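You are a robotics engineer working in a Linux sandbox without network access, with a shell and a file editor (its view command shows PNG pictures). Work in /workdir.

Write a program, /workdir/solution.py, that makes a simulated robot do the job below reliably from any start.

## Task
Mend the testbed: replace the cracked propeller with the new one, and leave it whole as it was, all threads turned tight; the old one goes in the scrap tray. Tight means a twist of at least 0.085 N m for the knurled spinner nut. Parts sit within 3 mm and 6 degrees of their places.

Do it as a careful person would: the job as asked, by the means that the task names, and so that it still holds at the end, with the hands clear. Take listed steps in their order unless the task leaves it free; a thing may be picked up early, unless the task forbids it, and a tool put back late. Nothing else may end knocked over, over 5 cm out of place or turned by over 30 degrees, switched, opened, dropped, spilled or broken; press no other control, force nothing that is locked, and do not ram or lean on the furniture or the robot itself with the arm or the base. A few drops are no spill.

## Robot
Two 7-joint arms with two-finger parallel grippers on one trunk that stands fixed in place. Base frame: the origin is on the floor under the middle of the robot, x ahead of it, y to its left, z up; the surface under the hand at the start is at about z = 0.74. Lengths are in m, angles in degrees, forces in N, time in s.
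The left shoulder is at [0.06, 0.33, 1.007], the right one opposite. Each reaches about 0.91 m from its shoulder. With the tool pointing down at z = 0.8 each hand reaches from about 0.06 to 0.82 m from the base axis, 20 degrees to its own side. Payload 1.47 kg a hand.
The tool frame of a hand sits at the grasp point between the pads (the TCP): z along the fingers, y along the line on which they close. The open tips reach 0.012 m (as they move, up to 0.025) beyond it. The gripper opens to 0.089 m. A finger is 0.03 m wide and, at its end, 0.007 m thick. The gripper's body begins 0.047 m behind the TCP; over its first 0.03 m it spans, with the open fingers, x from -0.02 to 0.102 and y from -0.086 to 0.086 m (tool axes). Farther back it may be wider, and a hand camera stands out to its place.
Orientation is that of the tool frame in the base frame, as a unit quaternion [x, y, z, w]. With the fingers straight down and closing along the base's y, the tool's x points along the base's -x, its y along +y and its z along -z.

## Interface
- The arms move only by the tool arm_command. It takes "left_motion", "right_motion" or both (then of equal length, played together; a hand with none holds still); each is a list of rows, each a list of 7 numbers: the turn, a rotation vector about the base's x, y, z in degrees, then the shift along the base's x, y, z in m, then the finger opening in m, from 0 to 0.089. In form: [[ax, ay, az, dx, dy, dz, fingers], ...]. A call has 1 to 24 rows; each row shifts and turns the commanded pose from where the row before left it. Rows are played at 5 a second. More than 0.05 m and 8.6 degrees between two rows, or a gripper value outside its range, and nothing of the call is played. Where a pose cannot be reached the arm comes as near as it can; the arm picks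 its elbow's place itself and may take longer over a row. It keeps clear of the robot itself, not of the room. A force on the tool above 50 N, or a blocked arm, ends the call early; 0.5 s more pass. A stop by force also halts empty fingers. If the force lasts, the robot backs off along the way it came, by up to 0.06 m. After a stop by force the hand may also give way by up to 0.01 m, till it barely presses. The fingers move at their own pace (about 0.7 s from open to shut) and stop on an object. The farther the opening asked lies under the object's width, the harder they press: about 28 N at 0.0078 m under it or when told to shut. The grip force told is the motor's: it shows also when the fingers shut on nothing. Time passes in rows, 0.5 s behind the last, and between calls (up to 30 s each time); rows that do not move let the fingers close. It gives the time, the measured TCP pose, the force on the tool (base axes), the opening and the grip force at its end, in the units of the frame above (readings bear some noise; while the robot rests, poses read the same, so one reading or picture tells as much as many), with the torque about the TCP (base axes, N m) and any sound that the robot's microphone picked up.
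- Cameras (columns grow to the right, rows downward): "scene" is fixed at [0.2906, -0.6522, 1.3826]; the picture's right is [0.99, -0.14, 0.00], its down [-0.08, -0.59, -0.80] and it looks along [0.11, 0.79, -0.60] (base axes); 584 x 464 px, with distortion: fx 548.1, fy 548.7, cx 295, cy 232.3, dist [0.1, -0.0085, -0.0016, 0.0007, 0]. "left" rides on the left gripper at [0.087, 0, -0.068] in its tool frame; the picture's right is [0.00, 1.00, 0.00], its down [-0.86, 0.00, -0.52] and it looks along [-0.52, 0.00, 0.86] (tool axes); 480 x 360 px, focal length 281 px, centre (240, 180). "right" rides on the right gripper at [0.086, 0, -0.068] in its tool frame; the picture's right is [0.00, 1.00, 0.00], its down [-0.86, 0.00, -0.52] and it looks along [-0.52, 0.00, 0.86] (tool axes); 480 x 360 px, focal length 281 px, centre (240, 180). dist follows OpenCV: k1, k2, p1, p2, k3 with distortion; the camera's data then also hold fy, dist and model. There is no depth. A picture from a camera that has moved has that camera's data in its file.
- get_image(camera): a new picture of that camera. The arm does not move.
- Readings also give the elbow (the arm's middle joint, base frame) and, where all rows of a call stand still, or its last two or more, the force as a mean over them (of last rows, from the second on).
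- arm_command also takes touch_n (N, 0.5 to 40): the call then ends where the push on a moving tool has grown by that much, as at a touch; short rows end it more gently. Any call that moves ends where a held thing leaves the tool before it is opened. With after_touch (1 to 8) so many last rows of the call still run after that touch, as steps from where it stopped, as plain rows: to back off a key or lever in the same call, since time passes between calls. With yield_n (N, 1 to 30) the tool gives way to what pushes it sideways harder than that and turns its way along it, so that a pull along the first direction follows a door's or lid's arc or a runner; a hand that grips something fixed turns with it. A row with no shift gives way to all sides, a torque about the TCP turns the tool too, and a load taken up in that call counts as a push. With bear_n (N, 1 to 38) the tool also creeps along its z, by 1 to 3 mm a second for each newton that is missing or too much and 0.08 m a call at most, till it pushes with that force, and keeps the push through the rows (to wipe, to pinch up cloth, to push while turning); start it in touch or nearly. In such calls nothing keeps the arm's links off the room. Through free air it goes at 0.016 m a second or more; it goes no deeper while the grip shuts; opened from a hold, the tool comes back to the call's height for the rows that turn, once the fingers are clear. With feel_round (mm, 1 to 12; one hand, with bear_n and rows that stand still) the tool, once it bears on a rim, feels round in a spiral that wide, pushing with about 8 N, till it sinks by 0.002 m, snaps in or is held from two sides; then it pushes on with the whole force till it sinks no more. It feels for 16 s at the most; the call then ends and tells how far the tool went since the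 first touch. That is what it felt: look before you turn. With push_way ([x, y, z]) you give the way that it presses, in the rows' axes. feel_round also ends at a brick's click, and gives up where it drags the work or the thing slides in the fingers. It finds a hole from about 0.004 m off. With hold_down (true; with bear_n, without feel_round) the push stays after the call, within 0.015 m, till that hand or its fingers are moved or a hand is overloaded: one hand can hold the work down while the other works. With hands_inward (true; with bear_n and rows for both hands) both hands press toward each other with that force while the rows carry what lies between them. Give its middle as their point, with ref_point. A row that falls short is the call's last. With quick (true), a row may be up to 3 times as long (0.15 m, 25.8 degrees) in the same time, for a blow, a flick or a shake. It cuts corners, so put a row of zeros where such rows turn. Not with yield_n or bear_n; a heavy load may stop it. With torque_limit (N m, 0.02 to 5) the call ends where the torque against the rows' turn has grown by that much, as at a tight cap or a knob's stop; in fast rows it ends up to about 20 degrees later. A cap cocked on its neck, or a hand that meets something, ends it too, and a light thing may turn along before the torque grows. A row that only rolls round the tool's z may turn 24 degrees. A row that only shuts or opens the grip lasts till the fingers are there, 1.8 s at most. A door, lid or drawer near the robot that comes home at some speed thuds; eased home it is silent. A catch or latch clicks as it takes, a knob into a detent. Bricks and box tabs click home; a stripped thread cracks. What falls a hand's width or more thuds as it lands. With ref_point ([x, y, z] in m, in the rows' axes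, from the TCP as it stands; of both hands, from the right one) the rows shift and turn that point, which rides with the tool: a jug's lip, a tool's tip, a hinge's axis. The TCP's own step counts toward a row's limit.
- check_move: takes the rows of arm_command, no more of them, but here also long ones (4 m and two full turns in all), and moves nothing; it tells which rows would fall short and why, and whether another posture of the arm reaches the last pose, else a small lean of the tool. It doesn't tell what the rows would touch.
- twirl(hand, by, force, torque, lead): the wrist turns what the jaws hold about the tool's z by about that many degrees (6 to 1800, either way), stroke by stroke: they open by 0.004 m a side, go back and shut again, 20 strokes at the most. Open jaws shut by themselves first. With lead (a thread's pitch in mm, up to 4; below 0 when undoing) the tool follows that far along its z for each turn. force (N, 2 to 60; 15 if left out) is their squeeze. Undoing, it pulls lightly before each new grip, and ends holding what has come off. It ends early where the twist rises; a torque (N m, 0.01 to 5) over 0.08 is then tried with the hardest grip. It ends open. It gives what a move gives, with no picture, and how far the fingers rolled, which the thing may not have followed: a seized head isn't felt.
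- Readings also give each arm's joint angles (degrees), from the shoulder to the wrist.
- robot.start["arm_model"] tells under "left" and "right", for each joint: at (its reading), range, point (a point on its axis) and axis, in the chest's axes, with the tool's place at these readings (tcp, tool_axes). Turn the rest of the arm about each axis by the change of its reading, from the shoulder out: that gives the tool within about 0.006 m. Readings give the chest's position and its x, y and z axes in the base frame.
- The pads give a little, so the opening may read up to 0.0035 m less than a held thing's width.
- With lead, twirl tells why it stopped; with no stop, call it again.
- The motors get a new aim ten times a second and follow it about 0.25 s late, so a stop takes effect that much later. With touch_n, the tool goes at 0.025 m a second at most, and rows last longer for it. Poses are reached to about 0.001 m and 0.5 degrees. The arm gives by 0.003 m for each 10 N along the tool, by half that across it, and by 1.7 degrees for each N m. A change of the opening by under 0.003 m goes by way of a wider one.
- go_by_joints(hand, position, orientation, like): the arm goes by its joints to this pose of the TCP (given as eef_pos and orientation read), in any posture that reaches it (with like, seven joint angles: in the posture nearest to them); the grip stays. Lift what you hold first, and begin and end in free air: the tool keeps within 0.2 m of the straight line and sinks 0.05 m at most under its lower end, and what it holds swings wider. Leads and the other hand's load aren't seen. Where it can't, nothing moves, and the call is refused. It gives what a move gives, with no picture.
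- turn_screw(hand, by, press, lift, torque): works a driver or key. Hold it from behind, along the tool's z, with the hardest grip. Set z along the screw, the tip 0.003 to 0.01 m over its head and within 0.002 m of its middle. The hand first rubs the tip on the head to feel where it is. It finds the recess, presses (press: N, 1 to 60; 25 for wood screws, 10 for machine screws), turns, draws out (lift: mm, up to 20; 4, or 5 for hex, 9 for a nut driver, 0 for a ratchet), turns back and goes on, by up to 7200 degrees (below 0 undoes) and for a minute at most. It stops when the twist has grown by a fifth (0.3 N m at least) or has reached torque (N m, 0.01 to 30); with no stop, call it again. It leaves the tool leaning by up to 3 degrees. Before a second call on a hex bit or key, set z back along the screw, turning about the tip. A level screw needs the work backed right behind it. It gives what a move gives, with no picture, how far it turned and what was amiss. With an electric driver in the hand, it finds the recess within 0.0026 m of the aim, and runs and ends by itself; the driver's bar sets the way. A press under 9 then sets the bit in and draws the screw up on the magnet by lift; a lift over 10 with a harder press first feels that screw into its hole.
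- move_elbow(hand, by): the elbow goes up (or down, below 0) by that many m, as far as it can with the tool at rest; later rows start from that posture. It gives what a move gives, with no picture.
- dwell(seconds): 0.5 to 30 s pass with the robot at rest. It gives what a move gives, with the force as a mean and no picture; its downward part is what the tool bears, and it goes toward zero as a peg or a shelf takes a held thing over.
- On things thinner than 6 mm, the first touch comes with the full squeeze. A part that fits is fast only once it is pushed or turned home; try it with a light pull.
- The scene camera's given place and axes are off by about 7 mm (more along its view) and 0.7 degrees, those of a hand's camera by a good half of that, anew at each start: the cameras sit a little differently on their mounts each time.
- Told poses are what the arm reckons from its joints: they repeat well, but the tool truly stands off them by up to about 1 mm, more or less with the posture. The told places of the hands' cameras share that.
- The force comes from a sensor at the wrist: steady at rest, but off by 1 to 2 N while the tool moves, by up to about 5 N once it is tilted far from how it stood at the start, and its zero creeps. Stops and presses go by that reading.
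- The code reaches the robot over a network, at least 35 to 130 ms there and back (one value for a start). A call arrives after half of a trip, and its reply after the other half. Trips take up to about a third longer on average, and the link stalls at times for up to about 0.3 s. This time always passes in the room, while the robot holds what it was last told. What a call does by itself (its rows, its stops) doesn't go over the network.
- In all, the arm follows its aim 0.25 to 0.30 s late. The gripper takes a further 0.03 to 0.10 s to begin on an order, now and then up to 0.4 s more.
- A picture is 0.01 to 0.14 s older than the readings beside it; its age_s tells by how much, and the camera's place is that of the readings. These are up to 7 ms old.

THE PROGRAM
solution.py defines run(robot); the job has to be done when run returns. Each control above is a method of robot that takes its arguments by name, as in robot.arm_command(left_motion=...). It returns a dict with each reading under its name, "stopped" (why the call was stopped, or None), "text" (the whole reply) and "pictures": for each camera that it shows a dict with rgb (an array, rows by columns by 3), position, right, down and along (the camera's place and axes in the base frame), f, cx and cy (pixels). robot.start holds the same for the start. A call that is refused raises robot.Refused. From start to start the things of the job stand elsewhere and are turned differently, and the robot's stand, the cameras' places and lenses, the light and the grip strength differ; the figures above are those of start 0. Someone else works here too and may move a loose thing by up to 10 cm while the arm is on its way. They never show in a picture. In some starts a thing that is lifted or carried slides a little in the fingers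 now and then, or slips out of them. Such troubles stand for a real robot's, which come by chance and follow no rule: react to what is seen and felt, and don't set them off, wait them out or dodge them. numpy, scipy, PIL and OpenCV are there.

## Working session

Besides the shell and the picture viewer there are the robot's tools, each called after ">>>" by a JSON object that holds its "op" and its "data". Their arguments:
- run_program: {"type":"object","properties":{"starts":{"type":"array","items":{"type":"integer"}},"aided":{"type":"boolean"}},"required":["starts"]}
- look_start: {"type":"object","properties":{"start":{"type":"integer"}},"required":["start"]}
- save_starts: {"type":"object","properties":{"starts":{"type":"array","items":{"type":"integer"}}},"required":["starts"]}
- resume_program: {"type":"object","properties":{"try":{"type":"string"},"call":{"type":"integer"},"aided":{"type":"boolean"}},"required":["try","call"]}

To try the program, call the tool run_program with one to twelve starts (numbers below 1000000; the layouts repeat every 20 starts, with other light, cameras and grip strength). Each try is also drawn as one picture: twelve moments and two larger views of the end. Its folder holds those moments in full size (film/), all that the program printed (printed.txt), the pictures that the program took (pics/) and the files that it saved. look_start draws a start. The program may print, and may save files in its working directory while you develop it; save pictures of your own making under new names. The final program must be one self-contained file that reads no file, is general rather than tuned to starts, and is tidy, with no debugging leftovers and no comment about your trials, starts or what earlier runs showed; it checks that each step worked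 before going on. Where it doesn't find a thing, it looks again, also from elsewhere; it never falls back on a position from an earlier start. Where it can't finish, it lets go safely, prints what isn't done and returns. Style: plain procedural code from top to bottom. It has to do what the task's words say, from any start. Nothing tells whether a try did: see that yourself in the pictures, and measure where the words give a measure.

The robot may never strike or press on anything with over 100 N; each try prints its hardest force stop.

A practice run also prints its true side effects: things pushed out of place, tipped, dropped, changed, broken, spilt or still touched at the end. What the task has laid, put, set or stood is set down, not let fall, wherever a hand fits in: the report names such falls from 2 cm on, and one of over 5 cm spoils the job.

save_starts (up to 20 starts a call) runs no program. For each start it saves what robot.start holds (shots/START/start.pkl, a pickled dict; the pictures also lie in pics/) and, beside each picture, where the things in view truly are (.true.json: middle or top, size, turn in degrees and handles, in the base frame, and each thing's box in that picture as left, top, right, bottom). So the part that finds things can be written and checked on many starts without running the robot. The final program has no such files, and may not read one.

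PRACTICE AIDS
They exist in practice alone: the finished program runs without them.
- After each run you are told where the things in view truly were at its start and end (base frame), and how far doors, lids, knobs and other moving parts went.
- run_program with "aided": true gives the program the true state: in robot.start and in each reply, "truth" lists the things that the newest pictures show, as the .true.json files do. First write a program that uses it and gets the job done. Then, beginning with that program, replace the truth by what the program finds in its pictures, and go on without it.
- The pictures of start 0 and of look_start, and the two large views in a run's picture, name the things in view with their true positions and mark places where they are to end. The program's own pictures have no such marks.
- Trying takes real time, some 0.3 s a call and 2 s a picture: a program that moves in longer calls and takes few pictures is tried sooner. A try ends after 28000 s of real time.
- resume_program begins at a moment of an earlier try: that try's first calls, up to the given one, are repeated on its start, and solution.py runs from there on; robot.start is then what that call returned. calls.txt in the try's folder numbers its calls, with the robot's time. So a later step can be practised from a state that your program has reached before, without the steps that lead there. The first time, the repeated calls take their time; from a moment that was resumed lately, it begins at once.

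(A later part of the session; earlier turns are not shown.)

>>> {"op": "run_program", "data": {"starts": [200,201,202,203,204,205,206,207,208,209,210,213], "aided": true}}

```text
start 200: the program ran to its end; ended at 64 s after 44 calls; force stops 0; side effects: none; picture: runs/038_start200/film.png
truly, at the start (base frame, m): new propeller middle [0.355, -0.116, 0.756], turned -57.0 degrees; thick washer middle [0.463, 0.1, 0.815], turned -90.0 degrees; wire guard middle [0.463, 0.1, 0.833], turned -90.0 degrees; knurled spinner nut middle [0.463, 0.1, 0.83], turned -90.0 degrees; cracked propeller middle [0.463, 0.1, 0.806], turned -90.0 degrees; scrap top [0.498, -0.13, 0.744], turned -90.0 degrees; propeller block middle [0.355, -0.116, 0.748], turned -57.0 degrees; scrap tray middle [0.498, -0.13, 0.751], turned -90.0 degrees; motor carton middle [0.388, -0.34, 0.75], turned -84.0 degrees; testbed leaflet middle [0.743, 0.063, 0.873], turned -79.0 degrees
truly, at the end (base frame, m): new propeller middle [0.355, -0.116, 0.756], turned -57.0 degrees; thick washer middle [0.463, 0.1, 0.815], turned -90.0 degrees; wire guard middle [0.463, 0.1, 0.833], turned -90.0 degrees; knurled spinner nut middle [0.463, 0.1, 0.83], turned -90.0 degrees; cracked propeller middle [0.463, 0.1, 0.806], turned -90.0 degrees; teal mailer left front ear middle [0.321, -0.529, 0.741], turned to -0.0 degrees (shut 90.0, open 0.0); green plug middle [0.36, 0.57, 0.746], turned -180.0 degrees; teal mailer left wall top middle [0.399, -0.482, 0.741], turned to -0.0 degrees (shut 90.0, open 0.0); teal mailer left inner wall middle [0.399, -0.449, 0.741], turned to -0.0 degrees (shut 90.0, open 0.0); teal mailer left outer wall middle [0.399, -0.516, 0.741],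 turned to -0.0 degrees (shut 90.0, open 0.0); blue plug middle [0.415, 0.537, 0.746], turned -180.0 degrees; teal mailer front wall middle [0.32, -0.63, 0.741], turned to 0.0 degrees (shut 90.0, open 0.0); teal mailer middle [0.399, -0.63, 0.741], turned -90.0 degrees; teal mailer left back ear middle [0.477, -0.529, 0.741], turned to 0.0 degrees (shut 90.0, open 0.0); red plug middle [0.47, 0.582, 0.746], turned -180.0 degrees; yellow plug middle [0.525, 0.52, 0.746], turned -180.0 degrees
truly, parts that move: teal mailer left wall top turns from 90 (shut) to 0 (open) degrees: -0 at the start, -0 to -0 on the way, -0 at the end; teal mailer left inner wall turns from 90 (shut) to 0 (open) degrees: -0 at the start, -0 to -0 on the way, -0 at the end; teal mailer left outer wall turns from 90 (shut) to 0 (open) degrees: -0 at the start, -0 to -0 on the way, -0 at the end; teal mailer left back ear turns from 90 (shut) to 0 (open) degrees: 0 at the start, 0 to 0 on the way, 0 at the end; teal mailer left lid wing turns from 90 (shut) to 0 (open) degrees: 0 at the start, 0 to 0 on the way, 0 at the end; teal mailer left front ear turns from 90 (shut) to 0 (open) degrees: -0 at the start, -0 to -0 on the way, -0 at the end; teal mailer front wall turns from 90 (shut) to 0 (open) degrees: 0 at the start, 0 to 0 on the way, 0 at the end

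start 201: the program ran to its end; ended at 73 s after 48 calls; force stops 0; side effects: none; picture: runs/038_start201/film.png
truly, at the start (base frame, m): new propeller middle [0.262, 0.008, 0.756], turned -65.0 degrees; thick washer middle [0.413, 0.15, 0.815], turned -90.0 degrees; wire guard middle [0.413, 0.15, 0.833], turned -90.0 degrees; knurled spinner nut middle [0.413, 0.15, 0.83], turned -90.0 degrees; cracked propeller middle [0.413, 0.15, 0.806], turned -90.0 degrees; scrap top [0.452, -0.017, 0.744], turned 163.0 degrees; green plug middle [0.31, 0.62, 0.746], turned -180.0 degrees; blue plug middle [0.365, 0.587, 0.746], turned -180.0 degrees; red plug middle [0.42, 0.632, 0.746], turned -180.0 degrees; scrap tray middle [0.452, -0.017, 0.751], turned 163.0 degrees; yellow plug middle [0.475, 0.57, 0.746], turned -180.0 degrees; propeller block middle [0.262, 0.008, 0.748], turned -65.0 degrees
truly, at the end (base frame, m): new propeller middle [0.262, 0.008, 0.756], turned -65.0 degrees; thick washer middle [0.413, 0.15, 0.815], turned -90.0 degrees; wire guard middle [0.413, 0.15, 0.833], turned -90.0 degrees; knurled spinner nut middle [0.413, 0.15, 0.83], turned -90.0 degrees; cracked propeller middle [0.413, 0.15, 0.806], turned -90.0 degrees; scrap top [0.452, -0.017, 0.744], turned 163.0 degrees; teal mailer left front ear middle [0.271, -0.479, 0.741], turned to -0.0 degrees (shut 90.0, open 0.0); teal mailer left outer wall middle [0.349, -0.466, 0.741], turned to -0.0 degrees (shut 90.0, open 0.0); teal mailer left wall top middle [0.349, -0.432, 0.741], turned to -0.0 degrees (shut 90.0, open 0.0); teal mailer front wall middle [0.27, -0.58, 0.741], turned to 0.0 degrees (shut 90.0, open 0.0); teal mailer left inner wall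 middle [0.349, -0.399, 0.741], turned to -0.0 degrees (shut 90.0, open 0.0); teal mailer middle [0.349, -0.58, 0.741], turned -90.0 degrees; blue plug middle [0.365, 0.587, 0.746], turned -180.0 degrees; green plug middle [0.31, 0.62, 0.746], turned -180.0 degrees; teal mailer left back ear middle [0.427, -0.479, 0.741], turned to 0.0 degrees (shut 90.0, open 0.0); teal mailer back wall middle [0.428, -0.58, 0.741], turned to -0.0 degrees (shut 90.0, open 0.0)
truly, parts that move: teal mailer left inner wall turns from 90 (shut) to 0 (open) degrees: -0 at the start, -0 to -0 on the way, -0 at the end; teal mailer left lid wing turns from 90 (shut) to 0 (open) degrees: 0 at the start, 0 to 0 on the way, 0 at the end; teal mailer left front ear turns from 90 (shut) to 0 (open) degrees: -0 at the start, -0 to -0 on the way, -0 at the end; teal mailer left outer wall turns from 90 (shut) to 0 (open) degrees: -0 at the start, -0 to -0 on the way, -0 at the end; teal mailer left wall top turns from 90 (shut) to 0 (open) degrees: -0 at the start, -0 to -0 on the way, -0 at the end; teal mailer front wall turns from 90 (shut) to 0 (open) degrees: 0 at the start, 0 to 0 on the way, 0 at the end; teal mailer left back ear turns from 90 (shut) to 0 (open) degrees: 0 at the start, 0 to 0 on the way, 0 at the end; teal mailer back wall turns from 90 (shut) to 0 (open) degrees: -0 at the start, -0 to -0 on the way, -0 at the end

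start 202: the program ran to its end; ended at 63 s after 44 calls; force stops 0; side effects: none; picture: runs/038_start202/film.png
truly, at the start (base frame, m): new propeller middle [0.396, -0.163, 0.756], turned -106.0 degrees; thick washer middle [0.463, 0.05, 0.815], turned -90.0 degrees; wire guard middle [0.463, 0.05, 0.833], turned -90.0 degrees; knurled spinner nut middle [0.463, 0.05, 0.83], turned -90.0 degrees; cracked propeller middle [0.463, 0.05, 0.806], turned -90.0 degrees; scrap top [0.498, -0.18, 0.744], turned -90.0 degrees; propeller block middle [0.396, -0.163, 0.748], turned -106.0 degrees; scrap tray middle [0.498, -0.18, 0.751], turned -90.0 degrees; blue plug middle [0.415, 0.487, 0.746], turned -180.0 degrees; yellow plug middle [0.525, 0.47, 0.746], turned -180.0 degrees
truly, at the end (base frame, m): new propeller middle [0.396, -0.163, 0.756], turned -106.0 degrees; thick washer middle [0.463, 0.05, 0.815], turned -90.0 degrees; wire guard middle [0.463, 0.05, 0.833], turned -90.0 degrees; knurled spinner nut middle [0.463, 0.05, 0.83], turned -90.0 degrees; cracked propeller middle [0.463, 0.05, 0.806], turned -90.0 degrees; scrap top [0.498, -0.18, 0.744], turned -90.0 degrees; green plug middle [0.36, 0.52, 0.746], turned -180.0 degrees; teal mailer left front ear middle [0.321, -0.579, 0.741], turned to -0.0 degrees (shut 90.0, open 0.0); motor carton middle [0.388, -0.39, 0.75], turned -84.0 degrees; teal mailer left inner wall middle [0.399, -0.499, 0.741], turned to -0.0 degrees (shut 90.0, open 0.0); blue plug middle [0.415, 0.487, 0.746], turned -180.0 degrees; teal mailer left wall top middle [0.399, -0.532, 0.741], turned to -0.0 degrees (shut 90.0, open 0.0); teal mailer left outer wall middle [0.399, -0.566, 0.741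], turned to -0.0 degrees (shut 90.0, open 0.0); red plug middle [0.47, 0.532, 0.746], turned -180.0 degrees; teal mailer front wall middle [0.32, -0.68, 0.741], turned to 0.0 degrees (shut 90.0, open 0.0); teal mailer left back ear middle [0.477, -0.579, 0.741], turned to 0.0 degrees (shut 90.0, open 0.0)
truly, parts that move: teal mailer left front ear turns from 90 (shut) to 0 (open) degrees: -0 at the start, -0 to -0 on the way, -0 at the end; teal mailer left inner wall turns from 90 (shut) to 0 (open) degrees: -0 at the start, -0 to -0 on the way, -0 at the end; teal mailer left wall top turns from 90 (shut) to 0 (open) degrees: -0 at the start, -0 to -0 on the way, -0 at the end; teal mailer left outer wall turns from 90 (shut) to 0 (open) degrees: -0 at the start, -0 to -0 on the way, -0 at the end; teal mailer front wall turns from 90 (shut) to 0 (open) degrees: 0 at the start, 0 to 0 on the way, 0 at the end; teal mailer left back ear turns from 90 (shut) to 0 (open) degrees: 0 at the start, 0 to 0 on the way, 0 at the end

start 203: the program ran to its end; ended at 73 s after 45 calls; force stops 0; side effects: none; picture: runs/038_start203/film.png
truly, at the start (base frame, m): new propeller middle [0.327, -0.001, 0.756], turned -102.0 degrees; thick washer middle [0.413, 0.2, 0.815], turned -90.0 degrees; wire guard middle [0.413, 0.2, 0.833], turned -90.0 degrees; knurled spinner nut middle [0.413, 0.2, 0.83], turned -90.0 degrees; cracked propeller middle [0.413, 0.2, 0.806], turned -90.0 degrees; scrap top [0.448, -0.03, 0.744], turned -90.0 degrees; scrap tray middle [0.448, -0.03, 0.751], turned -90.0 degrees; propeller block middle [0.327, -0.001, 0.748], turned -102.0 degrees; testbed leaflet middle [0.696, 0.223, 0.873], turned -70.0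 degrees; yellow plug middle [0.475, 0.62, 0.746], turned 180.0 degrees; blue plug middle [0.365, 0.637, 0.746], turned 180.0 degrees; red plug middle [0.42, 0.682, 0.746], turned 180.0 degrees; green plug middle [0.31, 0.67, 0.746], turned 180.0 degrees
truly, at the end (base frame, m): thick washer middle [0.413, 0.2, 0.815], turned -90.0 degrees; wire guard middle [0.413, 0.2, 0.833], turned -90.0 degrees; knurled spinner nut middle [0.413, 0.2, 0.83], turned -90.0 degrees; cracked propeller middle [0.413, 0.2, 0.806], turned -90.0 degrees; teal mailer front wall middle [0.269, -0.53, 0.741], turned to 0.0 degrees (shut 90.0, open 0.0); teal mailer left front ear middle [0.271, -0.429, 0.741], turned to -0.0 degrees (shut 90.0, open 0.0); teal mailer middle [0.349, -0.53, 0.741], turned -90.0 degrees; teal mailer left outer wall middle [0.349, -0.416, 0.741], turned to -0.0 degrees (shut 90.0, open 0.0); teal mailer left wall top middle [0.349, -0.382, 0.741], turned to -0.0 degrees (shut 90.0, open 0.0); teal mailer left inner wall middle [0.349, -0.349, 0.741], turned to -0.0 degrees (shut 90.0, open 0.0); teal mailer right front ear middle [0.271, -0.631, 0.741], turned to -0.0 degrees (shut 90.0, open 0.0); teal mailer back wall middle [0.428, -0.53, 0.741], turned to -0.0 degrees (shut 90.0, open 0.0); blue plug middle [0.365, 0.637, 0.746], turned 180.0 degrees; teal mailer right outer wall middle [0.349, -0.644, 0.741], turned to -0.0 degrees (shut 90.0, open 0.0); green plug middle [0.31, 0.67, 0.746], turned 180.0 degrees; teal mailer right wall top middle [0.349, -0.678, 0.741], turned to -0.0 degrees (shut 90.0, open 0.0)
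truly, parts that move: teal mailer left inner wall turns from 90 (shut) to 0 (open) degrees: -0 at the start, -0 to -0 on the way, -0 at the end; teal mailer left wall top turns from 90 (shut) to 0 (open) degrees: -0 at the start, -0 to -0 on the way, -0 at the end; teal mailer front wall turns from 90 (shut) to 0 (open) degrees: 0 at the start, 0 to 0 on the way, 0 at the end; teal mailer left front ear turns from 90 (shut) to 0 (open) degrees: -0 at the start, -0 to -0 on the way, -0 at the end; teal mailer left outer wall turns from 90 (shut) to 0 (open) degrees: -0 at the start, -0 to -0 on the way, -0 at the end; teal mailer right front ear turns from 90 (shut) to 0 (open) degrees: -0 at the start, -0 to -0 on the way, -0 at the end; teal mailer back wall turns from 90 (shut) to 0 (open) degrees: -0 at the start, -0 to -0 on the way, -0 at the end; teal mailer right outer wall turns from 90 (shut) to 0 (open) degrees: -0 at the start, -0 to -0 on the way, -0 at the end

start 204: the program ran to its end; ended at 65 s after 44 calls; force stops 0; side effects: none; picture: runs/038_start204/film.png
truly, at the start (base frame, m): new propeller middle [0.28, -0.133, 0.756], turned -87.0 degrees; thick washer middle [0.413, 0.05, 0.815], turned -90.0 degrees; wire guard middle [0.413, 0.05, 0.833], turned -90.0 degrees; knurled spinner nut middle [0.413, 0.05, 0.83], turned -90.0 degrees; cracked propeller middle [0.413, 0.05, 0.806], turned -90.0 degrees; scrap top [0.446, -0.097, 0.744], turned 4.0 degrees; scrap tray middle [0.446, -0.097, 0.751], turned 4.0 degrees; propeller block middle [0.28, -0.133, 0.748], turned -87.0 degrees
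truly, at the end (base frame, m): thick washer middle [0.413, 0.05, 0.815], turned -90.0 degrees; wire guard middle [0.413, 0.05, 0.833], turned -90.0 degrees; knurled spinner nut middle [0.413, 0.05, 0.83], turned -90.0 degrees; cracked propeller middle [0.413, 0.05, 0.806], turned -90.0 degrees; green plug middle [0.31, 0.52, 0.746], turned 180.0 degrees; teal mailer left inner wall middle [0.349, -0.499, 0.741], turned to -0.0 degrees (shut 90.0, open 0.0); blue plug middle [0.365, 0.487, 0.746], turned 180.0 degrees; motor carton middle [0.338, -0.39, 0.75], turned -84.0 degrees; teal mailer left wall top middle [0.349, -0.532, 0.741], turned to -0.0 degrees (shut 90.0, open 0.0); teal mailer left front ear middle [0.271, -0.579, 0.741], turned to -0.0 degrees (shut 90.0, open 0.0); teal mailer left outer wall middle [0.349, -0.566, 0.741], turned to -0.0 degrees (shut 90.0, open 0.0); red plug middle [0.42, 0.532, 0.746], turned 180.0 degrees; teal mailer left back ear middle [0.426, -0.579, 0.741], turned to 0.0 degrees (shut 90.0, open 0.0); yellow plug middle [0.475, 0.47, 0.746], turned 180.0 degrees; teal mailer front wall middle [0.269, -0.68, 0.741], turned to 0.0 degrees (shut 90.0, open 0.0); teal mailer middle [0.349, -0.68, 0.741], turned -90.0 degrees
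truly, parts that move: teal mailer left inner wall turns from 90 (shut) to 0 (open) degrees: -0 at the start, -0 to -0 on the way, -0 at the end; teal mailer left wall top turns from 90 (shut) to 0 (open) degrees: -0 at the start, -0 to -0 on the way, -0 at the end; teal mailer left front ear turns from 90 (shut) to 0 (open) degrees: -0 at the start, -0 to -0 on the way, -0 at the end; teal mailer left outer wall turns from 90 (shut) to 0 (open) degrees: -0 at the start, -0 to -0 on the way, -0 at the end; teal mailer left back ear turns from 90 (shut) to 0 (open) degrees: 0 at the start, 0 to 0 on the way, 0 at the end; teal mailer front wall turns from 90 (shut) to 0 (open) degrees: 0 at the start, 0 to 0 on the way, 0 at the end

start 205: the program ran to its end; ended at 67 s after 47 calls; force stops 0; side effects: none; picture: runs/038_start205/film.png
truly, at the start (base frame, m): new propeller middle [0.396, -0.169, 0.756], turned -123.0 degrees; thick washer middle [0.513, 0.05, 0.815], turned -90.0 degrees; wire guard middle [0.513, 0.05, 0.833], turned -90.0 degrees; knurled spinner nut middle [0.513, 0.05, 0.83], turned -90.0 degrees; cracked propeller middle [0.513, 0.05, 0.806], turned -90.0 degrees; scrap top [0.548, -0.18, 0.744], turned -90.0 degrees; propeller block middle [0.396, -0.169, 0.748], turned -123.0 degrees; scrap tray middle [0.548, -0.18, 0.751], turned -90.0 degrees
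truly, at the end (base frame, m): wire guard middle [0.513, 0.05, 0.833], turned -90.0 degrees; green plug middle [0.41, 0.52, 0.746], turned -180.0 degrees; teal mailer left front ear middle [0.371, -0.579, 0.741], turned to -0.0 degrees (shut 90.0, open 0.0); teal mailer left inner wall middle [0.449, -0.499, 0.741], turned to -0.0 degrees (shut 90.0, open 0.0); blue plug middle [0.465, 0.487, 0.746], turned -180.0 degrees; teal mailer left wall top middle [0.449, -0.532, 0.741], turned to -0.0 degrees (shut 90.0, open 0.0); teal mailer left outer wall middle [0.449, -0.566, 0.741], turned to -0.0 degrees (shut 90.0, open 0.0); teal mailer front wall middle [0.37, -0.68, 0.741], turned to 0.0 degrees (shut 90.0, open 0.0); red plug middle [0.52, 0.532, 0.746], turned -180.0 degrees; teal mailer middle [0.449, -0.68, 0.741], turned -90.0 degrees; teal mailer left back ear middle [0.527, -0.579, 0.741], turned to 0.0 degrees (shut 90.0, open 0.0); yellow plug middle [0.575, 0.47, 0.746], turned -180.0 degrees
truly, parts that move: teal mailer left front ear turns from 90 (shut) to 0 (open) degrees: -0 at the start, -0 to -0 on the way, -0 at the end; teal mailer left inner wall turns from 90 (shut) to 0 (open) degrees: -0 at the start, -0 to -0 on the way, -0 at the end; teal mailer left wall top turns from 90 (shut) to 0 (open) degrees: -0 at the start, -0 to -0 on the way, -0 at the end; teal mailer left outer wall turns from 90 (shut) to 0 (open) degrees: -0 at the start, -0 to -0 on the way, -0 at the end; teal mailer front wall turns from 90 (shut) to 0 (open) degrees: 0 at the start, 0 to 0 on the way, 0 at the end; teal mailer left back ear turns from 90 (shut) to 0 (open) degrees: 0 at the start, 0 to 0 on the way, 0 at the end

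start 206: the program ran to its end; ended at 69 s after 44 calls; force stops 0; side effects: none; picture: runs/038_start206/film.png
truly, at the start (base frame, m): new propeller middle [0.377, -0.058, 0.756], turned -110.0 degrees; thick washer middle [0.513, 0.15, 0.815], turned -90.0 degrees; wire guard middle [0.513, 0.15, 0.833], turned -90.0 degrees; knurled spinner nut middle [0.513, 0.15, 0.83], turned -90.0 degrees; cracked propeller middle [0.513, 0.15, 0.806], turned -90.0 degrees; scrap top [0.548, -0.08, 0.744], turned -90.0 degrees; propeller block middle [0.377, -0.058, 0.748], turned -110.0 degrees; scrap tray middle [0.548, -0.08, 0.751], turned -90.0 degrees
truly, at the end (base frame, m): new propeller middle [0.377, -0.058, 0.756], turned -110.0 degrees; wire guard middle [0.513, 0.15, 0.833], turned -90.0 degrees; cracked propeller middle [0.513, 0.15, 0.806], turned -90.0 degrees; teal mailer left front ear middle [0.371, -0.479, 0.741], turned to -0.0 degrees (shut 90.0, open 0.0); teal mailer front wall middle [0.369, -0.58, 0.741], turned to 0.0 degrees (shut 90.0, open 0.0); teal mailer left outer wall middle [0.449, -0.466, 0.741], turned to -0.0 degrees (shut 90.0, open 0.0); teal mailer left wall top middle [0.449, -0.432, 0.741], turned to -0.0 degrees (shut 90.0, open 0.0); green plug middle [0.41, 0.62, 0.746], turned 180.0 degrees; teal mailer left inner wall middle [0.449, -0.399, 0.741], turned to -0.0 degrees (shut 90.0, open 0.0); teal mailer middle [0.449, -0.58, 0.741], turned -90.0 degrees; blue plug middle [0.465, 0.587, 0.746], turned 180.0 degrees; teal mailer right front ear middle [0.371, -0.681, 0.741], turned to -0.0 degrees (shut 90.0, open 0.0); motor carton middle [0.438, -0.29, 0.75], turned -84.0 degrees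; teal mailer left back ear middle [0.526, -0.479, 0.741], turned to 0.0 degrees (shut 90.0, open 0.0); teal mailer back wall middle [0.528, -0.58, 0.741], turned to -0.0 degrees (shut 90.0, open 0.0); teal mailer right outer wall middle [0.449, -0.694, 0.741], turned to -0.0 degrees (shut 90.0, open 0.0)
truly, parts that move: teal mailer left front ear turns from 90 (shut) to 0 (open) degrees: -0 at the start, -0 to -0 on the way, -0 at the end; teal mailer front wall turns from 90 (shut) to 0 (open) degrees: 0 at the start, 0 to 0 on the way, 0 at the end; teal mailer left outer wall turns from 90 (shut) to 0 (open) degrees: -0 at the start, -0 to -0 on the way, -0 at the end; teal mailer left wall top turns from 90 (shut) to 0 (open) degrees: -0 at the start, -0 to -0 on the way, -0 at the end; teal mailer left inner wall turns from 90 (shut) to 0 (open) degrees: -0 at the start, -0 to -0 on the way, -0 at the end; teal mailer right front ear turns from 90 (shut) to 0 (open) degrees: -0 at the start, -0 to -0 on the way, -0 at the end; teal mailer left back ear turns from 90 (shut) to 0 (open) degrees: 0 at the start, 0 to 0 on the way, 0 at the end; teal mailer back wall turns from 90 (shut) to 0 (open) degrees: -0 at the start, -0 to -0 on the way, -0 at the end

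start 207: the program ran to its end; ended at 64 s after 44 calls; force stops 0; side effects: none; picture: runs/038_start207/film.png
truly, at the start (base frame, m): new propeller middle [0.257, -0.208, 0.756], turned -98.0 degrees; thick washer middle [0.413, 0.0, 0.815], turned -90.0 degrees; wire guard middle [0.413, 0.0, 0.833], turned -90.0 degrees; knurled spinner nut middle [0.413, 0.0, 0.83], turned -90.0 degrees; cracked propeller middle [0.413, 0.0, 0.806], turned -90.0 degrees; scrap top [0.404, -0.219, 0.744], turned -99.0 degrees; testbed leaflet middle [0.723, -0.019, 0.873], turned -78.0 degrees; propeller block middle [0.257, -0.208, 0.748], turned -98.0 degrees; scrap tray middle [0.404, -0.219, 0.751], turned -99.0 degrees; yellow plug middle [0.475, 0.42, 0.746], turned -180.0 degrees
truly, at the end (base frame, m): new propeller middle [0.257, -0.208, 0.756], turned -98.0 degrees; wire guard middle [0.413, 0.0, 0.833], turned -90.0 degrees; scrap top [0.404, -0.219, 0.744], turned -99.0 degrees; green plug middle [0.31, 0.47, 0.746], turned -180.0 degrees; motor carton middle [0.338, -0.44, 0.75], turned -84.0 degrees; blue plug middle [0.365, 0.437, 0.746], turned -180.0 degrees; teal mailer left inner wall middle [0.349, -0.549, 0.741], turned to -0.0 degrees (shut 90.0, open 0.0); teal mailer left wall top middle [0.349, -0.582, 0.741], turned to -0.0 degrees (shut 90.0, open 0.0); red plug middle [0.42, 0.482, 0.746], turned -180.0 degrees; teal mailer left front ear middle [0.271, -0.629, 0.741], turned to -0.0 degrees (shut 90.0, open 0.0); teal mailer left outer wall middle [0.349, -0.616, 0.741], turned to -0.0 degrees (shut 90.0, open 0.0); yellow plug middle [0.475, 0.42, 0.746], turned -180.0 degrees; teal mailer left back ear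 middle [0.427, -0.629, 0.741], turned to 0.0 degrees (shut 90.0, open 0.0); teal mailer front wall middle [0.27, -0.73, 0.741], turned to 0.0 degrees (shut 90.0, open 0.0); teal mailer middle [0.349, -0.73, 0.741], turned -90.0 degrees; propeller block middle [0.257, -0.208, 0.748], turned -98.0 degrees
truly, parts that move: teal mailer left inner wall turns from 90 (shut) to 0 (open) degrees: -0 at the start, -0 to -0 on the way, -0 at the end; teal mailer left wall top turns from 90 (shut) to 0 (open) degrees: -0 at the start, -0 to -0 on the way, -0 at the end; teal mailer left front ear turns from 90 (shut) to 0 (open) degrees: -0 at the start, -0 to -0 on the way, -0 at the end; teal mailer left outer wall turns from 90 (shut) to 0 (open) degrees: -0 at the start, -0 to -0 on the way, -0 at the end; teal mailer left back ear turns from 90 (shut) to 0 (open) degrees: 0 at the start, 0 to 0 on the way, 0 at the end; teal mailer left lid wing turns from 90 (shut) to 0 (open) degrees: 0 at the start, 0 to 0 on the way, 0 at the end; teal mailer front wall turns from 90 (shut) to 0 (open) degrees: 0 at the start, 0 to 0 on the way, 0 at the end

start 208: the program ran to its end; ended at 66 s after 44 calls; force stops 0; side effects: none; picture: runs/038_start208/film.png
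truly, at the start (base frame, m): new propeller middle [0.356, -0.112, 0.756], turned -74.0 degrees; thick washer middle [0.413, 0.1, 0.815], turned -90.0 degrees; wire guard middle [0.413, 0.1, 0.833], turned -90.0 degrees; knurled spinner nut middle [0.413, 0.1, 0.83], turned -90.0 degrees; cracked propeller middle [0.413, 0.1, 0.806], turned -90.0 degrees; scrap top [0.448, -0.13, 0.744], turned -90.0 degrees; propeller block middle [0.356, -0.112, 0.748], turned -74.0 degrees; scrap tray middle [0.448, -0.13, 0.751], turned -90.0 degrees; yellow plug middle [0.475, 0.52, 0.746], turned 180.0 degrees; testbed leaflet middle [0.728, 0.108, 0.873], turned -79.0 degrees; blue plug middle [0.365, 0.537, 0.746], turned 180.0 degrees
truly, at the end (base frame, m): new propeller middle [0.356, -0.112, 0.756], turned -74.0 degrees; thick washer middle [0.413, 0.1, 0.815], turned -90.0 degrees; wire guard middle [0.413, 0.1, 0.833], turned -90.0 degrees; knurled spinner nut middle [0.413, 0.1, 0.83], turned -90.0 degrees; cracked propeller middle [0.413, 0.1, 0.806], turned -90.0 degrees; scrap top [0.448, -0.13, 0.744], turned -90.0 degrees; teal mailer left front ear middle [0.271, -0.529, 0.741], turned to -0.0 degrees (shut 90.0, open 0.0); teal mailer left wall top middle [0.349, -0.482, 0.741], turned to -0.0 degrees (shut 90.0, open 0.0); teal mailer left inner wall middle [0.349, -0.449, 0.741], turned to -0.0 degrees (shut 90.0, open 0.0); green plug middle [0.31, 0.57, 0.746], turned 180.0 degrees; teal mailer left outer wall middle [0.349, -0.516, 0.741], turned to -0.0 degrees (shut 90.0, open 0.0); blue plug middle [0.365, 0.537, 0.746], turned 180.0 degrees; teal mailer front wall middle [0.269, -0.63, 0.741], turned to 0.0 degrees (shut 90.0, open 0.0); teal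 mailer left back ear middle [0.426, -0.529, 0.741], turned to 0.0 degrees (shut 90.0, open 0.0); red plug middle [0.42, 0.582, 0.746], turned 180.0 degrees; teal mailer middle [0.349, -0.63, 0.741], turned -90.0 degrees
truly, parts that move: teal mailer left wall top turns from 90 (shut) to 0 (open) degrees: -0 at the start, -0 to -0 on the way, -0 at the end; teal mailer left inner wall turns from 90 (shut) to 0 (open) degrees: -0 at the start, -0 to -0 on the way, -0 at the end; teal mailer left outer wall turns from 90 (shut) to 0 (open) degrees: -0 at the start, -0 to -0 on the way, -0 at the end; teal mailer left back ear turns from 90 (shut) to 0 (open) degrees: 0 at the start, 0 to 0 on the way, 0 at the end; teal mailer left lid wing turns from 90 (shut) to 0 (open) degrees: 0 at the start, 0 to 0 on the way, 0 at the end; teal mailer lid turns from 90 (shut) to 0 (open) degrees: -0 at the start, -0 to -0 on the way, -0 at the end; teal mailer left front ear turns from 90 (shut) to 0 (open) degrees: -0 at the start, -0 to -0 on the way, -0 at the end; teal mailer front wall turns from 90 (shut) to 0 (open) degrees: 0 at the start, 0 to 0 on the way, 0 at the end

start 209: the program ran to its end; ended at 65 s after 44 calls; force stops 0; side effects: none; picture: runs/038_start209/film.png
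truly, at the start (base frame, m): new propeller middle [0.436, -0.152, 0.756], turned -110.0 degrees; thick washer middle [0.513, 0.1, 0.815], turned -90.0 degrees; wire guard middle [0.513, 0.1, 0.833], turned -90.0 degrees; knurled spinner nut middle [0.513, 0.1, 0.83], turned -90.0 degrees; cracked propeller middle [0.513, 0.1, 0.806], turned -90.0 degrees; scrap top [0.548, -0.13, 0.744], turned -90.0 degrees; propeller block middle [0.436, -0.152, 0.748], turned -110.0 degrees; scrap tray middle [0.548, -0.13, 0.751], turned -90.0 degrees; motor carton middle [0.438, -0.34, 0.75], turned -84.0 degrees; testbed leaflet middle [0.783, 0.01, 0.873], turned -81.0 degrees
truly, at the end (base frame, m): thick washer middle [0.513, 0.1, 0.815], turned -90.0 degrees; wire guard middle [0.513, 0.1, 0.833], turned -90.0 degrees; knurled spinner nut middle [0.513, 0.1, 0.83], turned -90.0 degrees; cracked propeller middle [0.513, 0.1, 0.806], turned -90.0 degrees; teal mailer left front ear middle [0.371, -0.529, 0.741], turned to -0.0 degrees (shut 90.0, open 0.0); green plug middle [0.41, 0.57, 0.746], turned 180.0 degrees; teal mailer left outer wall middle [0.449, -0.516, 0.741], turned to -0.0 degrees (shut 90.0, open 0.0); teal mailer front wall middle [0.369, -0.63, 0.741], turned to 0.0 degrees (shut 90.0, open 0.0); blue plug middle [0.465, 0.537, 0.746], turned 180.0 degrees; teal mailer middle [0.449, -0.63, 0.741], turned -90.0 degrees; red plug middle [0.52, 0.582, 0.746], turned 180.0 degrees; teal mailer right front ear middle [0.371, -0.731, 0.741], turned to -0.0 degrees (shut 90.0, open 0.0); teal mailer back wall middle [0.528, -0.63, 0.741], turned to -0.0 degrees (shut 90.0, open 0.0); yellow plug middle [0.575, 0.52, 0.746], turned 180.0 degrees
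truly, parts that move: teal mailer left inner wall turns from 90 (shut) to 0 (open) degrees: -0 at the start, -0 to -0 on the way, -0 at the end; teal mailer left front ear turns from 90 (shut) to 0 (open) degrees: -0 at the start, -0 to -0 on the way, -0 at the end; teal mailer left outer wall turns from 90 (shut) to 0 (open) degrees: -0 at the start, -0 to -0 on the way, -0 at the end; teal mailer front wall turns from 90 (shut) to 0 (open) degrees: 0 at the start, 0 to 0 on the way, 0 at the end; teal mailer right front ear turns from 90 (shut) to 0 (open) degrees: -0 at the start, -0 to -0 on the way, -0 at the end; teal mailer back wall turns from 90 (shut) to 0 (open) degrees: -0 at the start, -0 to -0 on the way, -0 at the end

start 210: the program ran to its end; ended at 67 s after 44 calls; force stops 0; side effects: none; picture: runs/038_start210/film.png
truly, at the start (base frame, m): new propeller middle [0.312, -0.153, 0.756], turned -102.0 degrees; thick washer middle [0.413, 0.1, 0.815], turned -90.0 degrees; wire guard middle [0.413, 0.1, 0.833], turned -90.0 degrees; knurled spinner nut middle [0.413, 0.1, 0.83], turned -90.0 degrees; cracked propeller middle [0.413, 0.1, 0.806], turned -90.0 degrees; scrap top [0.425, -0.119, 0.744], turned -80.0 degrees; scrap tray middle [0.425, -0.119, 0.751], turned -80.0 degrees; propeller block middle [0.312, -0.153, 0.748], turned -102.0 degrees; testbed leaflet middle [0.677, 0.16, 0.873], turned -98.0 degrees
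truly, at the end (base frame, m): new propeller middle [0.312, -0.153, 0.756], turned -102.0 degrees; wire guard middle [0.413, 0.1, 0.833], turned -90.0 degrees; knurled spinner nut middle [0.413, 0.1, 0.83], turned -90.0 degrees; cracked propeller middle [0.413, 0.1, 0.806], turned -90.0 degrees; scrap top [0.425, -0.119, 0.744], turned -80.0 degrees; teal mailer left front ear middle [0.271, -0.529, 0.741], turned to -0.0 degrees (shut 90.0, open 0.0); teal mailer left wall top middle [0.349, -0.482, 0.741], turned to -0.0 degrees (shut 90.0, open 0.0); teal mailer left inner wall middle [0.349, -0.449, 0.741], turned to -0.0 degrees (shut 90.0, open 0.0); teal mailer left outer wall middle [0.349, -0.516, 0.741], turned to -0.0 degrees (shut 90.0, open 0.0); green plug middle [0.31, 0.57, 0.746], turned -180.0 degrees; blue plug middle [0.365, 0.537, 0.746], turned -180.0 degrees; teal mailer front wall middle [0.27, -0.63, 0.741], turned to 0.0 degrees (shut 90.0, open 0.0); teal mailer left back ear middle [0.427, -0.529, 0.741], turned to 0.0 degrees (shut 90.0, open 0.0); teal mailer middle [0.349, -0.63, 0.741], turned -90.0 degrees; red plug middle [0.42, 0.582, 0.746], turned -180.0 degrees; yellow plug middle [0.475, 0.52, 0.746], turned -180.0 degrees
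truly, parts that move: teal mailer left inner wall turns from 90 (shut) to 0 (open) degrees: -0 at the start, -0 to -0 on the way, -0 at the end; teal mailer left lid wing turns from 90 (shut) to 0 (open) degrees: 0 at the start, 0 to 0 on the way, 0 at the end; teal mailer left wall top turns from 90 (shut) to 0 (open) degrees: -0 at the start, -0 to -0 on the way, -0 at the end; teal mailer left front ear turns from 90 (shut) to 0 (open) degrees: -0 at the start, -0 to -0 on the way, -0 at the end; teal mailer left outer wall turns from 90 (shut) to 0 (open) degrees: -0 at the start, -0 to -0 on the way, -0 at the end; teal mailer front wall turns from 90 (shut) to 0 (open) degrees: 0 at the start, 0 to 0 on the way, 0 at the end; teal mailer left back ear turns from 90 (shut) to 0 (open) degrees: 0 at the start, 0 to 0 on the way, 0 at the end

start 213: the program ran to its end; ended at 65 s after 44 calls; force stops 0; side effects: none; picture: runs/038_start213/film.png
truly, at the start (base frame, m): new propeller middle [0.266, -0.04, 0.756], turned -118.0 degrees; thick washer middle [0.413, 0.15, 0.815], turned -90.0 degrees; wire guard middle [0.413, 0.15, 0.833], turned -90.0 degrees; knurled spinner nut middle [0.413, 0.15, 0.83], turned -90.0 degrees; cracked propeller middle [0.413, 0.15, 0.806], turned -90.0 degrees; scrap top [0.448, -0.08, 0.744], turned -90.0 degrees; scrap tray middle [0.448, -0.08, 0.751], turned -90.0 degrees; propeller block middle [0.266, -0.04, 0.748], turned -118.0 degrees; motor carton middle [0.338, -0.29, 0.75], turned -84.0 degrees; testbed leaflet middle [0.679, 0.169, 0.873], turned -86.0 degrees; teal mailer left inner wall middle [0.349, -0.399, 0.741], turned to -0.0 degrees (shut 90.0, open 0.0)
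truly, at the end (base frame, m): new propeller middle [0.266, -0.04, 0.756], turned -118.0 degrees; thick washer middle [0.413, 0.15, 0.815], turned -90.0 degrees; wire guard middle [0.413, 0.15, 0.833], turned -90.0 degrees; knurled spinner nut middle [0.413, 0.15, 0.83], turned -90.0 degrees; cracked propeller middle [0.413, 0.15, 0.806], turned -90.0 degrees; scrap top [0.448, -0.08, 0.744], turned -90.0 degrees; teal mailer left front ear middle [0.271, -0.479, 0.741], turned to -0.0 degrees (shut 90.0, open 0.0); teal mailer left outer wall middle [0.349, -0.466, 0.741], turned to -0.0 degrees (shut 90.0, open 0.0); teal mailer left wall top middle [0.349, -0.432, 0.741], turned to -0.0 degrees (shut 90.0, open 0.0); teal mailer front wall middle [0.27, -0.58, 0.741], turned to 0.0 degrees (shut 90.0, open 0.0); teal mailer left inner wall middle [0.349, -0.399, 0.741], turned to -0.0 degrees (shut 90.0, open 0.0); teal mailer middle [0.349, -0.58, 0.741], turned -90.0 degrees; blue plug middle [0.365, 0.587, 0.746], turned -180.0 degrees; green plug middle [0.31, 0.62, 0.746], turned -180.0 degrees; teal mailer left back ear middle [0.427, -0.479, 0.741], turned to 0.0 degrees (shut 90.0, open 0.0); teal mailer back wall middle [0.428, -0.58, 0.741], turned to -0.0 degrees (shut 90.0, open 0.0)
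truly, parts that move: teal mailer left inner wall turns from 90 (shut) to 0 (open) degrees: -0 at the start, -0 to -0 on the way, -0 at the end; teal mailer left front ear turns from 90 (shut) to 0 (open) degrees: -0 at the start, -0 to -0 on the way, -0 at the end; teal mailer left outer wall turns from 90 (shut) to 0 (open) degrees: -0 at the start, -0 to -0 on the way, -0 at the end; teal mailer left wall top turns from 90 (shut) to 0 (open) degrees: -0 at the start, -0 to -0 on the way, -0 at the end; teal mailer front wall turns from 90 (shut) to 0 (open) degrees: 0 at the start, 0 to 0 on the way, 0 at the end; teal mailer left back ear turns from 90 (shut) to 0 (open) degrees: 0 at the start, 0 to 0 on the way, 0 at the end; teal mailer back wall turns from 90 (shut) to 0 (open) degrees: -0 at the start, -0 to -0 on the way, -0 at the end; teal mailer right front ear turns from 90 (shut) to 0 (open) degrees: -0 at the start, -0 to -0 on the way, -0 at the end
```

```bash
cd /workdir; for d in runs/038_*; do echo $d; grep -E "PRINT|-> \(|find v|Trace|Error" $d/out.txt | sed 1d | cut -c8-150; done | sed 's/0.7400 //'
```

```text
runs/038_start200
   -> (0.4631 0.0999 y-0.1 t0.0) [ 1.8 -3.3 -3.3 -0.1  0.4 -0. ]
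   -> (0.4631 0.1006 y0.2 t0.0) [ 1.4 -1.3  7.2  0.3  0.1 -0.5]
   find v029 new propeller (0.3552 -0.1157 0.7520 y122.9 t0.2) err [0.2 0.3 0.5] y-0.1 q 0.93 2.3s
   find v034 new propeller (0.3549 -0.1166 0.7519 y123.0 t0.3) err [-0.1 -0.6  0.4] y-0.0 q 0.89 1.6s
   find v038 scrap tray (0.4988 -0.1317 0.7393 y90.5 t0.8) err [ 0.8 -1.9 -0.7] y0.5 q 0.79 0.4s
   find v042 scrap tray (0.4980 -0.1292 y90.2 t0.4) err [0.  0.9 0. ] y0.2 q 0.98 0.2s
runs/038_start201
   -> (0.4126 0.1506 y0.0 t0.0) [-5.1 -2.5  1.9 -0.1  0.1 -0.5]
   -> (0.4128 0.1496 y-0.0 t0.0) [-3.5  2.5 -0.6  0.4  0.  -0.4]
   find v033 new propeller (0.2623 0.0078 0.7521 y114.4 t0.2) err [ 0.3 -0.2  0.6] y-0.6 q 0.93 2.3s
   find v038 new propeller (0.2620 0.0082 0.7518 y114.5 t0.4) err [-0.   0.2  0.3] y-0.5 q 0.81 1.7s
   find v042 scrap tray (0.4515 -0.0175 0.7399 y162.9 t0.1) err [-0.5 -0.5 -0.1] y-0.1 q 0.77 0.4s
   find v046 scrap tray (0.4506 -0.0167 0.7396 y162.8 t0.4) err [-1.5  0.4 -0.4] y-0.2 q 0.98 0.2s
runs/038_start202
   -> (0.4628 0.0502 y0.0 t0.0) [-3.1  1.4 -8.4 -0.7 -0.3  0.1]
   -> (0.4619 0.0517 y0.1 t0.0) [ 1.1  0.1  0.7  0.3 -0.1 -0. ]
   find v029 new propeller (0.3951 -0.1617 0.7521 y74.4 t0.1) err [-0.9  1.3  0.6] y0.4 q 0.93 2.6s
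   find v034 new propeller (0.3957 -0.1619 0.7518 y74.4 t0.2) err [-0.3  1.1  0.3] y0.4 q 0.91 1.5s
   find v038 scrap tray (0.4976 -0.1804 0.7396 y90.5 t0.6) err [-0.4 -0.6 -0.4] y0.5 q 0.64 0.4s
   find v042 scrap tray (0.4976 -0.1781 y90.1 t0.5) err [-0.4  2.  -0. ] y0.1 q 0.98 0.2s
runs/038_start203
   -> (0.4142 0.2008 y0.1 t0.0) [ 1.  -2.1 -4.6 -0.1 -0.2  0.2]
   -> (0.4141 0.2008 y-0.2 t0.0) [ 3.6  2.7  1.5 -0.4 -0.2 -0.2]
   find v030 new propeller (0.3275 -0.0079 0.7403 y77.8 t0.6) err [  0.5  -6.8 -11.2] y-0.2 q 0.86 3.0s
   find v035 new propeller (0.3278 -0.0013 0.7518 y77.6 t0.5) err [ 0.7 -0.4  0.3] y-0.4 q 0.80 2.3s
   find v039 scrap tray (0.4490 -0.0320 0.7393 y90.2 t0.9) err [ 1.  -2.2 -0.7] y0.2 q 0.60 0.3s
   find v043 scrap tray (0.4490 -0.0294 0.7402 y89.9 t0.2) err [1.  0.6 0.2] y-0.1 q 0.98 0.2s
runs/038_start204
   -> (0.4133 0.0498 y-0.1 t0.0) [-1.7 -2.5 -5.7  0.  -0.2 -0.5]
   -> (0.4134 0.0496 y0.0 t0.0) [2.6 4.1 2.  0.2 0.1 0.1]
   find v029 new propeller (0.2810 -0.1333 0.7520 y92.9 t0.1) err [ 1.  -0.3  0.5] y-0.1 q 0.94 2.8s
   find v034 new propeller (0.2808 -0.1327 0.7519 y93.0 t0.3) err [0.8 0.4 0.4] y-0.0 q 0.82 2.9s
   find v038 scrap tray (0.4463 -0.0977 0.7404 y4.1 t0.2) err [ 0.3 -0.7  0.4] y0.1 q 0.82 0.4s
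   find v042 scrap tray (0.4451 -0.0981 0.7408 y4.0 t0.4) err [-0.9 -1.1  0.8] y-0.0 q 0.98 0.2s
runs/038_start205
   -> (0.5130 0.0505 y-0.0 t0.0) [ 1.   7.6  3.2  0.  -0.3  0.1]
   -> (0.5134 0.0503 y0.0 t0.0) [-0.2 -3.2  1.8  0.4 -0.   0.1]
   find v029 new propeller (0.3949 -0.1790 0.7402 y57.4 t0.5) err [ -1.1 -10.  -11.3] y0.4 q 0.91 2.0s
   find v034 new propeller (0.3956 -0.1695 0.7511 y57.4 t0.3) err [-0.5 -0.5 -0.4] y0.4 q 0.83 1.6s
   find v037 new propeller (0.3955 -0.1696 0.7508 y57.3 t0.5) err [-0.6 -0.6 -0.7] y0.3 q 0.84 1.8s
   find v041 scrap tray (0.5485 -0.1836 0.7385 y90.5 t1.6) err [ 0.6 -3.9 -1.5] y0.5 q 0.70 0.4s
   find v045 scrap tray (0.5483 -0.1793 0.7395 y90.1 t0.4) err [ 0.2  0.7 -0.5] y0.1 q 0.97 0.2s
runs/038_start206
   -> (0.5132 0.1501 y-0.2 t0.0) [-2.4 -3.4  0.  -0.3  0.3  0.2]
   -> (0.5126 0.1506 y-0.1 t0.0) [ 0.1 -3.  -2.5 -0.   0.1  0.1]
   find v029 new propeller (0.3765 -0.0573 0.7519 y70.1 t0.1) err [-0.5  0.7  0.4] y0.1 q 0.94 2.8s
   find v034 new propeller (0.3762 -0.0578 0.7517 y70.1 t0.2) err [-0.8  0.2  0.2] y0.1 q 0.91 1.8s
   find v038 scrap tray (0.5475 -0.0794 0.7399 y90.0 t0.3) err [-0.4  0.6 -0.1] y0.0 q 0.69 0.4s
   find v042 scrap tray (0.5474 -0.0786 0.7401 y89.9 t0.6) err [-0.6  1.5  0.1] y-0.1 q 0.97 0.2s
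runs/038_start207
   -> (0.4131 0.0003 y0.0 t0.0) [-1.5  1.8  2.5 -0.4  0.3  0.3]
   -> (0.4143 -0.0002 y0.0 t0.0) [-3.5 -0.9 -2.2  0.1 -0.3  0.3]
   find v029 new propeller (0.2582 -0.2077 0.7519 y82.2 t0.6) err [1.2 0.3 0.4] y0.2 q 0.94 3.0s
   find v034 new propeller (0.2572 -0.2087 0.7512 y82.3 t0.1) err [ 0.2 -0.7 -0.3] y0.3 q 0.83 1.9s
   find v038 scrap tray (0.4049 -0.2190 0.7395 y80.8 t0.3) err [ 0.9 -0.  -0.5] y-0.2 q 0.86 0.4s
   find v042 scrap tray (0.4047 -0.2189 0.7394 y80.8 t0.4) err [ 0.7  0.2 -0.6] y-0.2 q 0.97 0.2s
runs/038_start208
   -> (0.4131 0.1007 y0.1 t0.0) [ 0.3  1.6  0.  -0.6  0.2  0.1]
   -> (0.4140 0.0996 y-0.1 t0.0) [ 1.2 -1.6 -5.3  0.1  0.1  0.2]
   find v029 new propeller (0.3564 -0.1120 0.7520 y105.5 t0.0) err [ 0.4 -0.   0.5] y-0.5 q 0.92 2.3s
   find v034 new propeller (0.3560 -0.1123 0.7516 y105.6 t0.2) err [-0.1 -0.3  0.1] y-0.4 q 0.86 1.6s
   find v038 scrap tray (0.4493 -0.1337 0.7392 y90.6 t1.1) err [ 1.2 -3.9 -0.8] y0.6 q 0.64 0.4s
   find v042 scrap tray (0.4485 -0.1296 0.7397 y90.0 t0.5) err [ 0.4  0.5 -0.3] y0.0 q 0.97 0.2s
runs/038_start209
   -> (0.5133 0.1009 y-0.2 t0.0) [ 6.4  0.6 -2.3  0.1 -0.1  0.2]
   -> (0.5133 0.0995 y0.1 t0.0) [ 0.4 -1.3  5.7 -0.2  0.5  0.2]
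   find v029 new propeller (0.4366 -0.1527 0.7519 y70.5 t0.1) err [ 0.6 -0.7  0.4] y0.5 q 0.91 2.4s
   find v034 new propeller (0.4360 -0.1522 0.7518 y70.4 t0.3) err [ 0.  -0.2  0.3] y0.4 q 0.87 2.1s
   find v038 scrap tray (0.5489 -0.1339 0.7394 y90.6 t0.7) err [ 1.  -4.1 -0.6] y0.6 q 0.79 0.4s
   find v042 scrap tray (0.5479 -0.1303 0.7396 y90.2 t0.5) err [-0.1 -0.2 -0.4] y0.2 q 0.98 0.2s
runs/038_start210
   -> (0.4135 0.1001 y0.2 t0.0) [-0.1 -3.5  1.7 -0.2  0.1  0.1]
   -> (0.4139 0.1007 y-0.0 t0.0) [ 1.6  2.3 -1.   0.3  0.2 -0.4]
   find v029 new propeller (0.3135 -0.1515 0.7519 y77.8 t0.6) err [1.5 1.4 0.4] y-0.2 q 0.90 3.3s
   find v034 new propeller (0.3131 -0.1526 0.7518 y77.7 t0.2) err [1.1 0.4 0.3] y-0.3 q 0.83 1.9s
   find v038 scrap tray (0.4256 -0.1185 0.7403 y99.6 t0.5) err [0.6 0.4 0.3] y-0.4 q 0.83 0.4s
   find v042 scrap tray (0.4258 -0.1178 0.7398 y99.5 t0.4) err [ 0.8  1.2 -0.2] y-0.5 q 0.98 0.2s
runs/038_start213
   -> (0.4133 0.1506 y0.0 t0.0) [-1.1 -1.5 -7.4 -0.3  0.2 -0.2]
   -> (0.4125 0.1506 y0.0 t0.0) [-3.9  0.4  1.  -0.4  0.2  0.3]
   find v029 new propeller (0.2655 -0.0397 0.7519 y62.1 t0.2) err [-0.5  0.3  0.4] y0.1 q 0.94 2.2s
   find v034 new propeller (0.2655 -0.0401 0.7518 y62.0 t0.2) err [-0.6 -0.1  0.3] y0.0 q 0.87 1.6s
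   find v038 scrap tray (0.4477 -0.0805 0.7395 y90.3 t0.5) err [-0.2 -0.6 -0.5] y0.3 q 0.75 0.4s
   find v042 scrap tray (0.4475 -0.0787 y90.1 t0.5) err [-0.5  1.3  0. ] y0.1 q 0.98 0.2s
```

>>> {"op": "save_starts", "data": {"starts": [220,221,222,223,224,225,226,227,228,229,230,231,232,233,234,235,236,237,238,239]}}

```text
shots/220: start.pkl, pics/000_scene.true.json, pics/000_right.true.json, pics/000_left.true.json
shots/221: start.pkl, pics/000_scene.true.json, pics/000_right.true.json, pics/000_left.true.json
shots/222: start.pkl, pics/000_scene.true.json, pics/000_right.true.json, pics/000_left.true.json
shots/223: start.pkl, pics/000_scene.true.json, pics/000_right.true.json, pics/000_left.true.json
shots/224: start.pkl, pics/000_scene.true.json, pics/000_right.true.json, pics/000_left.true.json
shots/225: start.pkl, pics/000_scene.true.json, pics/000_right.true.json, pics/000_left.true.json
shots/226: start.pkl, pics/000_scene.true.json, pics/000_right.true.json, pics/000_left.true.json
shots/227: start.pkl, pics/000_scene.true.json, pics/000_right.true.json, pics/000_left.true.json
shots/228: start.pkl, pics/000_scene.true.json, pics/000_right.true.json, pics/000_left.true.json
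shots/229: start.pkl, pics/000_scene.true.json, pics/000_right.true.json, pics/000_left.true.json
shots/230: start.pkl, pics/000_scene.true.json, pics/000_right.true.json, pics/000_left.true.json
shots/231: start.pkl, pics/000_scene.true.json, pics/000_right.true.json, pics/000_left.true.json
shots/232: start.pkl, pics/000_scene.true.json, pics/000_right.true.json, pics/000_left.true.json
shots/233: start.pkl, pics/000_scene.true.json, pics/000_right.true.json, pics/000_left.true.json
shots/234: start.pkl, pics/000_scene.true.json, pics/000_right.true.json, pics/000_left.true.json
shots/235: start.pkl, pics/000_scene.true.json, pics/000_right.true.json, pics/000_left.true.json
shots/236: start.pkl, pics/000_scene.true.json, pics/000_right.true.json, pics/000_left.true.json
shots/237: start.pkl, pics/000_scene.true.json, pics/000_right.true.json, pics/000_left.true.json
shots/238: start.pkl, pics/000_scene.true.json, pics/000_right.true.json, pics/000_left.true.json
shots/239: start.pkl, pics/000_scene.true.json, pics/000_right.true.json, pics/000_left.true.json
```

>>> {"op": "save_starts", "data": {"starts": [240,241,242,243,244,245,246,247,248,249,250,251,252,253,254,255,256,257,258,259]}}

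```text
shots/240: start.pkl, pics/000_scene.true.json, pics/000_right.true.json, pics/000_left.true.json
shots/241: start.pkl, pics/000_scene.true.json, pics/000_right.true.json, pics/000_left.true.json
shots/242: start.pkl, pics/000_scene.true.json, pics/000_right.true.json, pics/000_left.true.json
shots/243: start.pkl, pics/000_scene.true.json, pics/000_right.true.json, pics/000_left.true.json
shots/244: start.pkl, pics/000_scene.true.json, pics/000_right.true.json, pics/000_left.true.json
shots/245: start.pkl, pics/000_scene.true.json, pics/000_right.true.json, pics/000_left.true.json
shots/246: start.pkl, pics/000_scene.true.json, pics/000_right.true.json, pics/000_left.true.json
shots/247: start.pkl, pics/000_scene.true.json, pics/000_right.true.json, pics/000_left.true.json
shots/248: start.pkl, pics/000_scene.true.json, pics/000_right.true.json, pics/000_left.true.json
shots/249: start.pkl, pics/000_scene.true.json, pics/000_right.true.json, pics/000_left.true.json
shots/250: start.pkl, pics/000_scene.true.json, pics/000_right.true.json, pics/000_left.true.json
shots/251: start.pkl, pics/000_scene.true.json, pics/000_right.true.json, pics/000_left.true.json
shots/252: start.pkl, pics/000_scene.true.json, pics/000_right.true.json, pics/000_left.true.json
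shots/253: start.pkl, pics/000_scene.true.json, pics/000_right.true.json, pics/000_left.true.json
shots/254: start.pkl, pics/000_scene.true.json, pics/000_right.true.json, pics/000_left.true.json
shots/255: start.pkl, pics/000_scene.true.json, pics/000_right.true.json, pics/000_left.true.json
shots/256: start.pkl, pics/000_scene.true.json, pics/000_right.true.json, pics/000_left.true.json
shots/257: start.pkl, pics/000_scene.true.json, pics/000_right.true.json, pics/000_left.true.json
shots/258: start.pkl, pics/000_scene.true.json, pics/000_right.true.json, pics/000_left.true.json
shots/259: start.pkl, pics/000_scene.true.json, pics/000_right.true.json, pics/000_left.true.json
```

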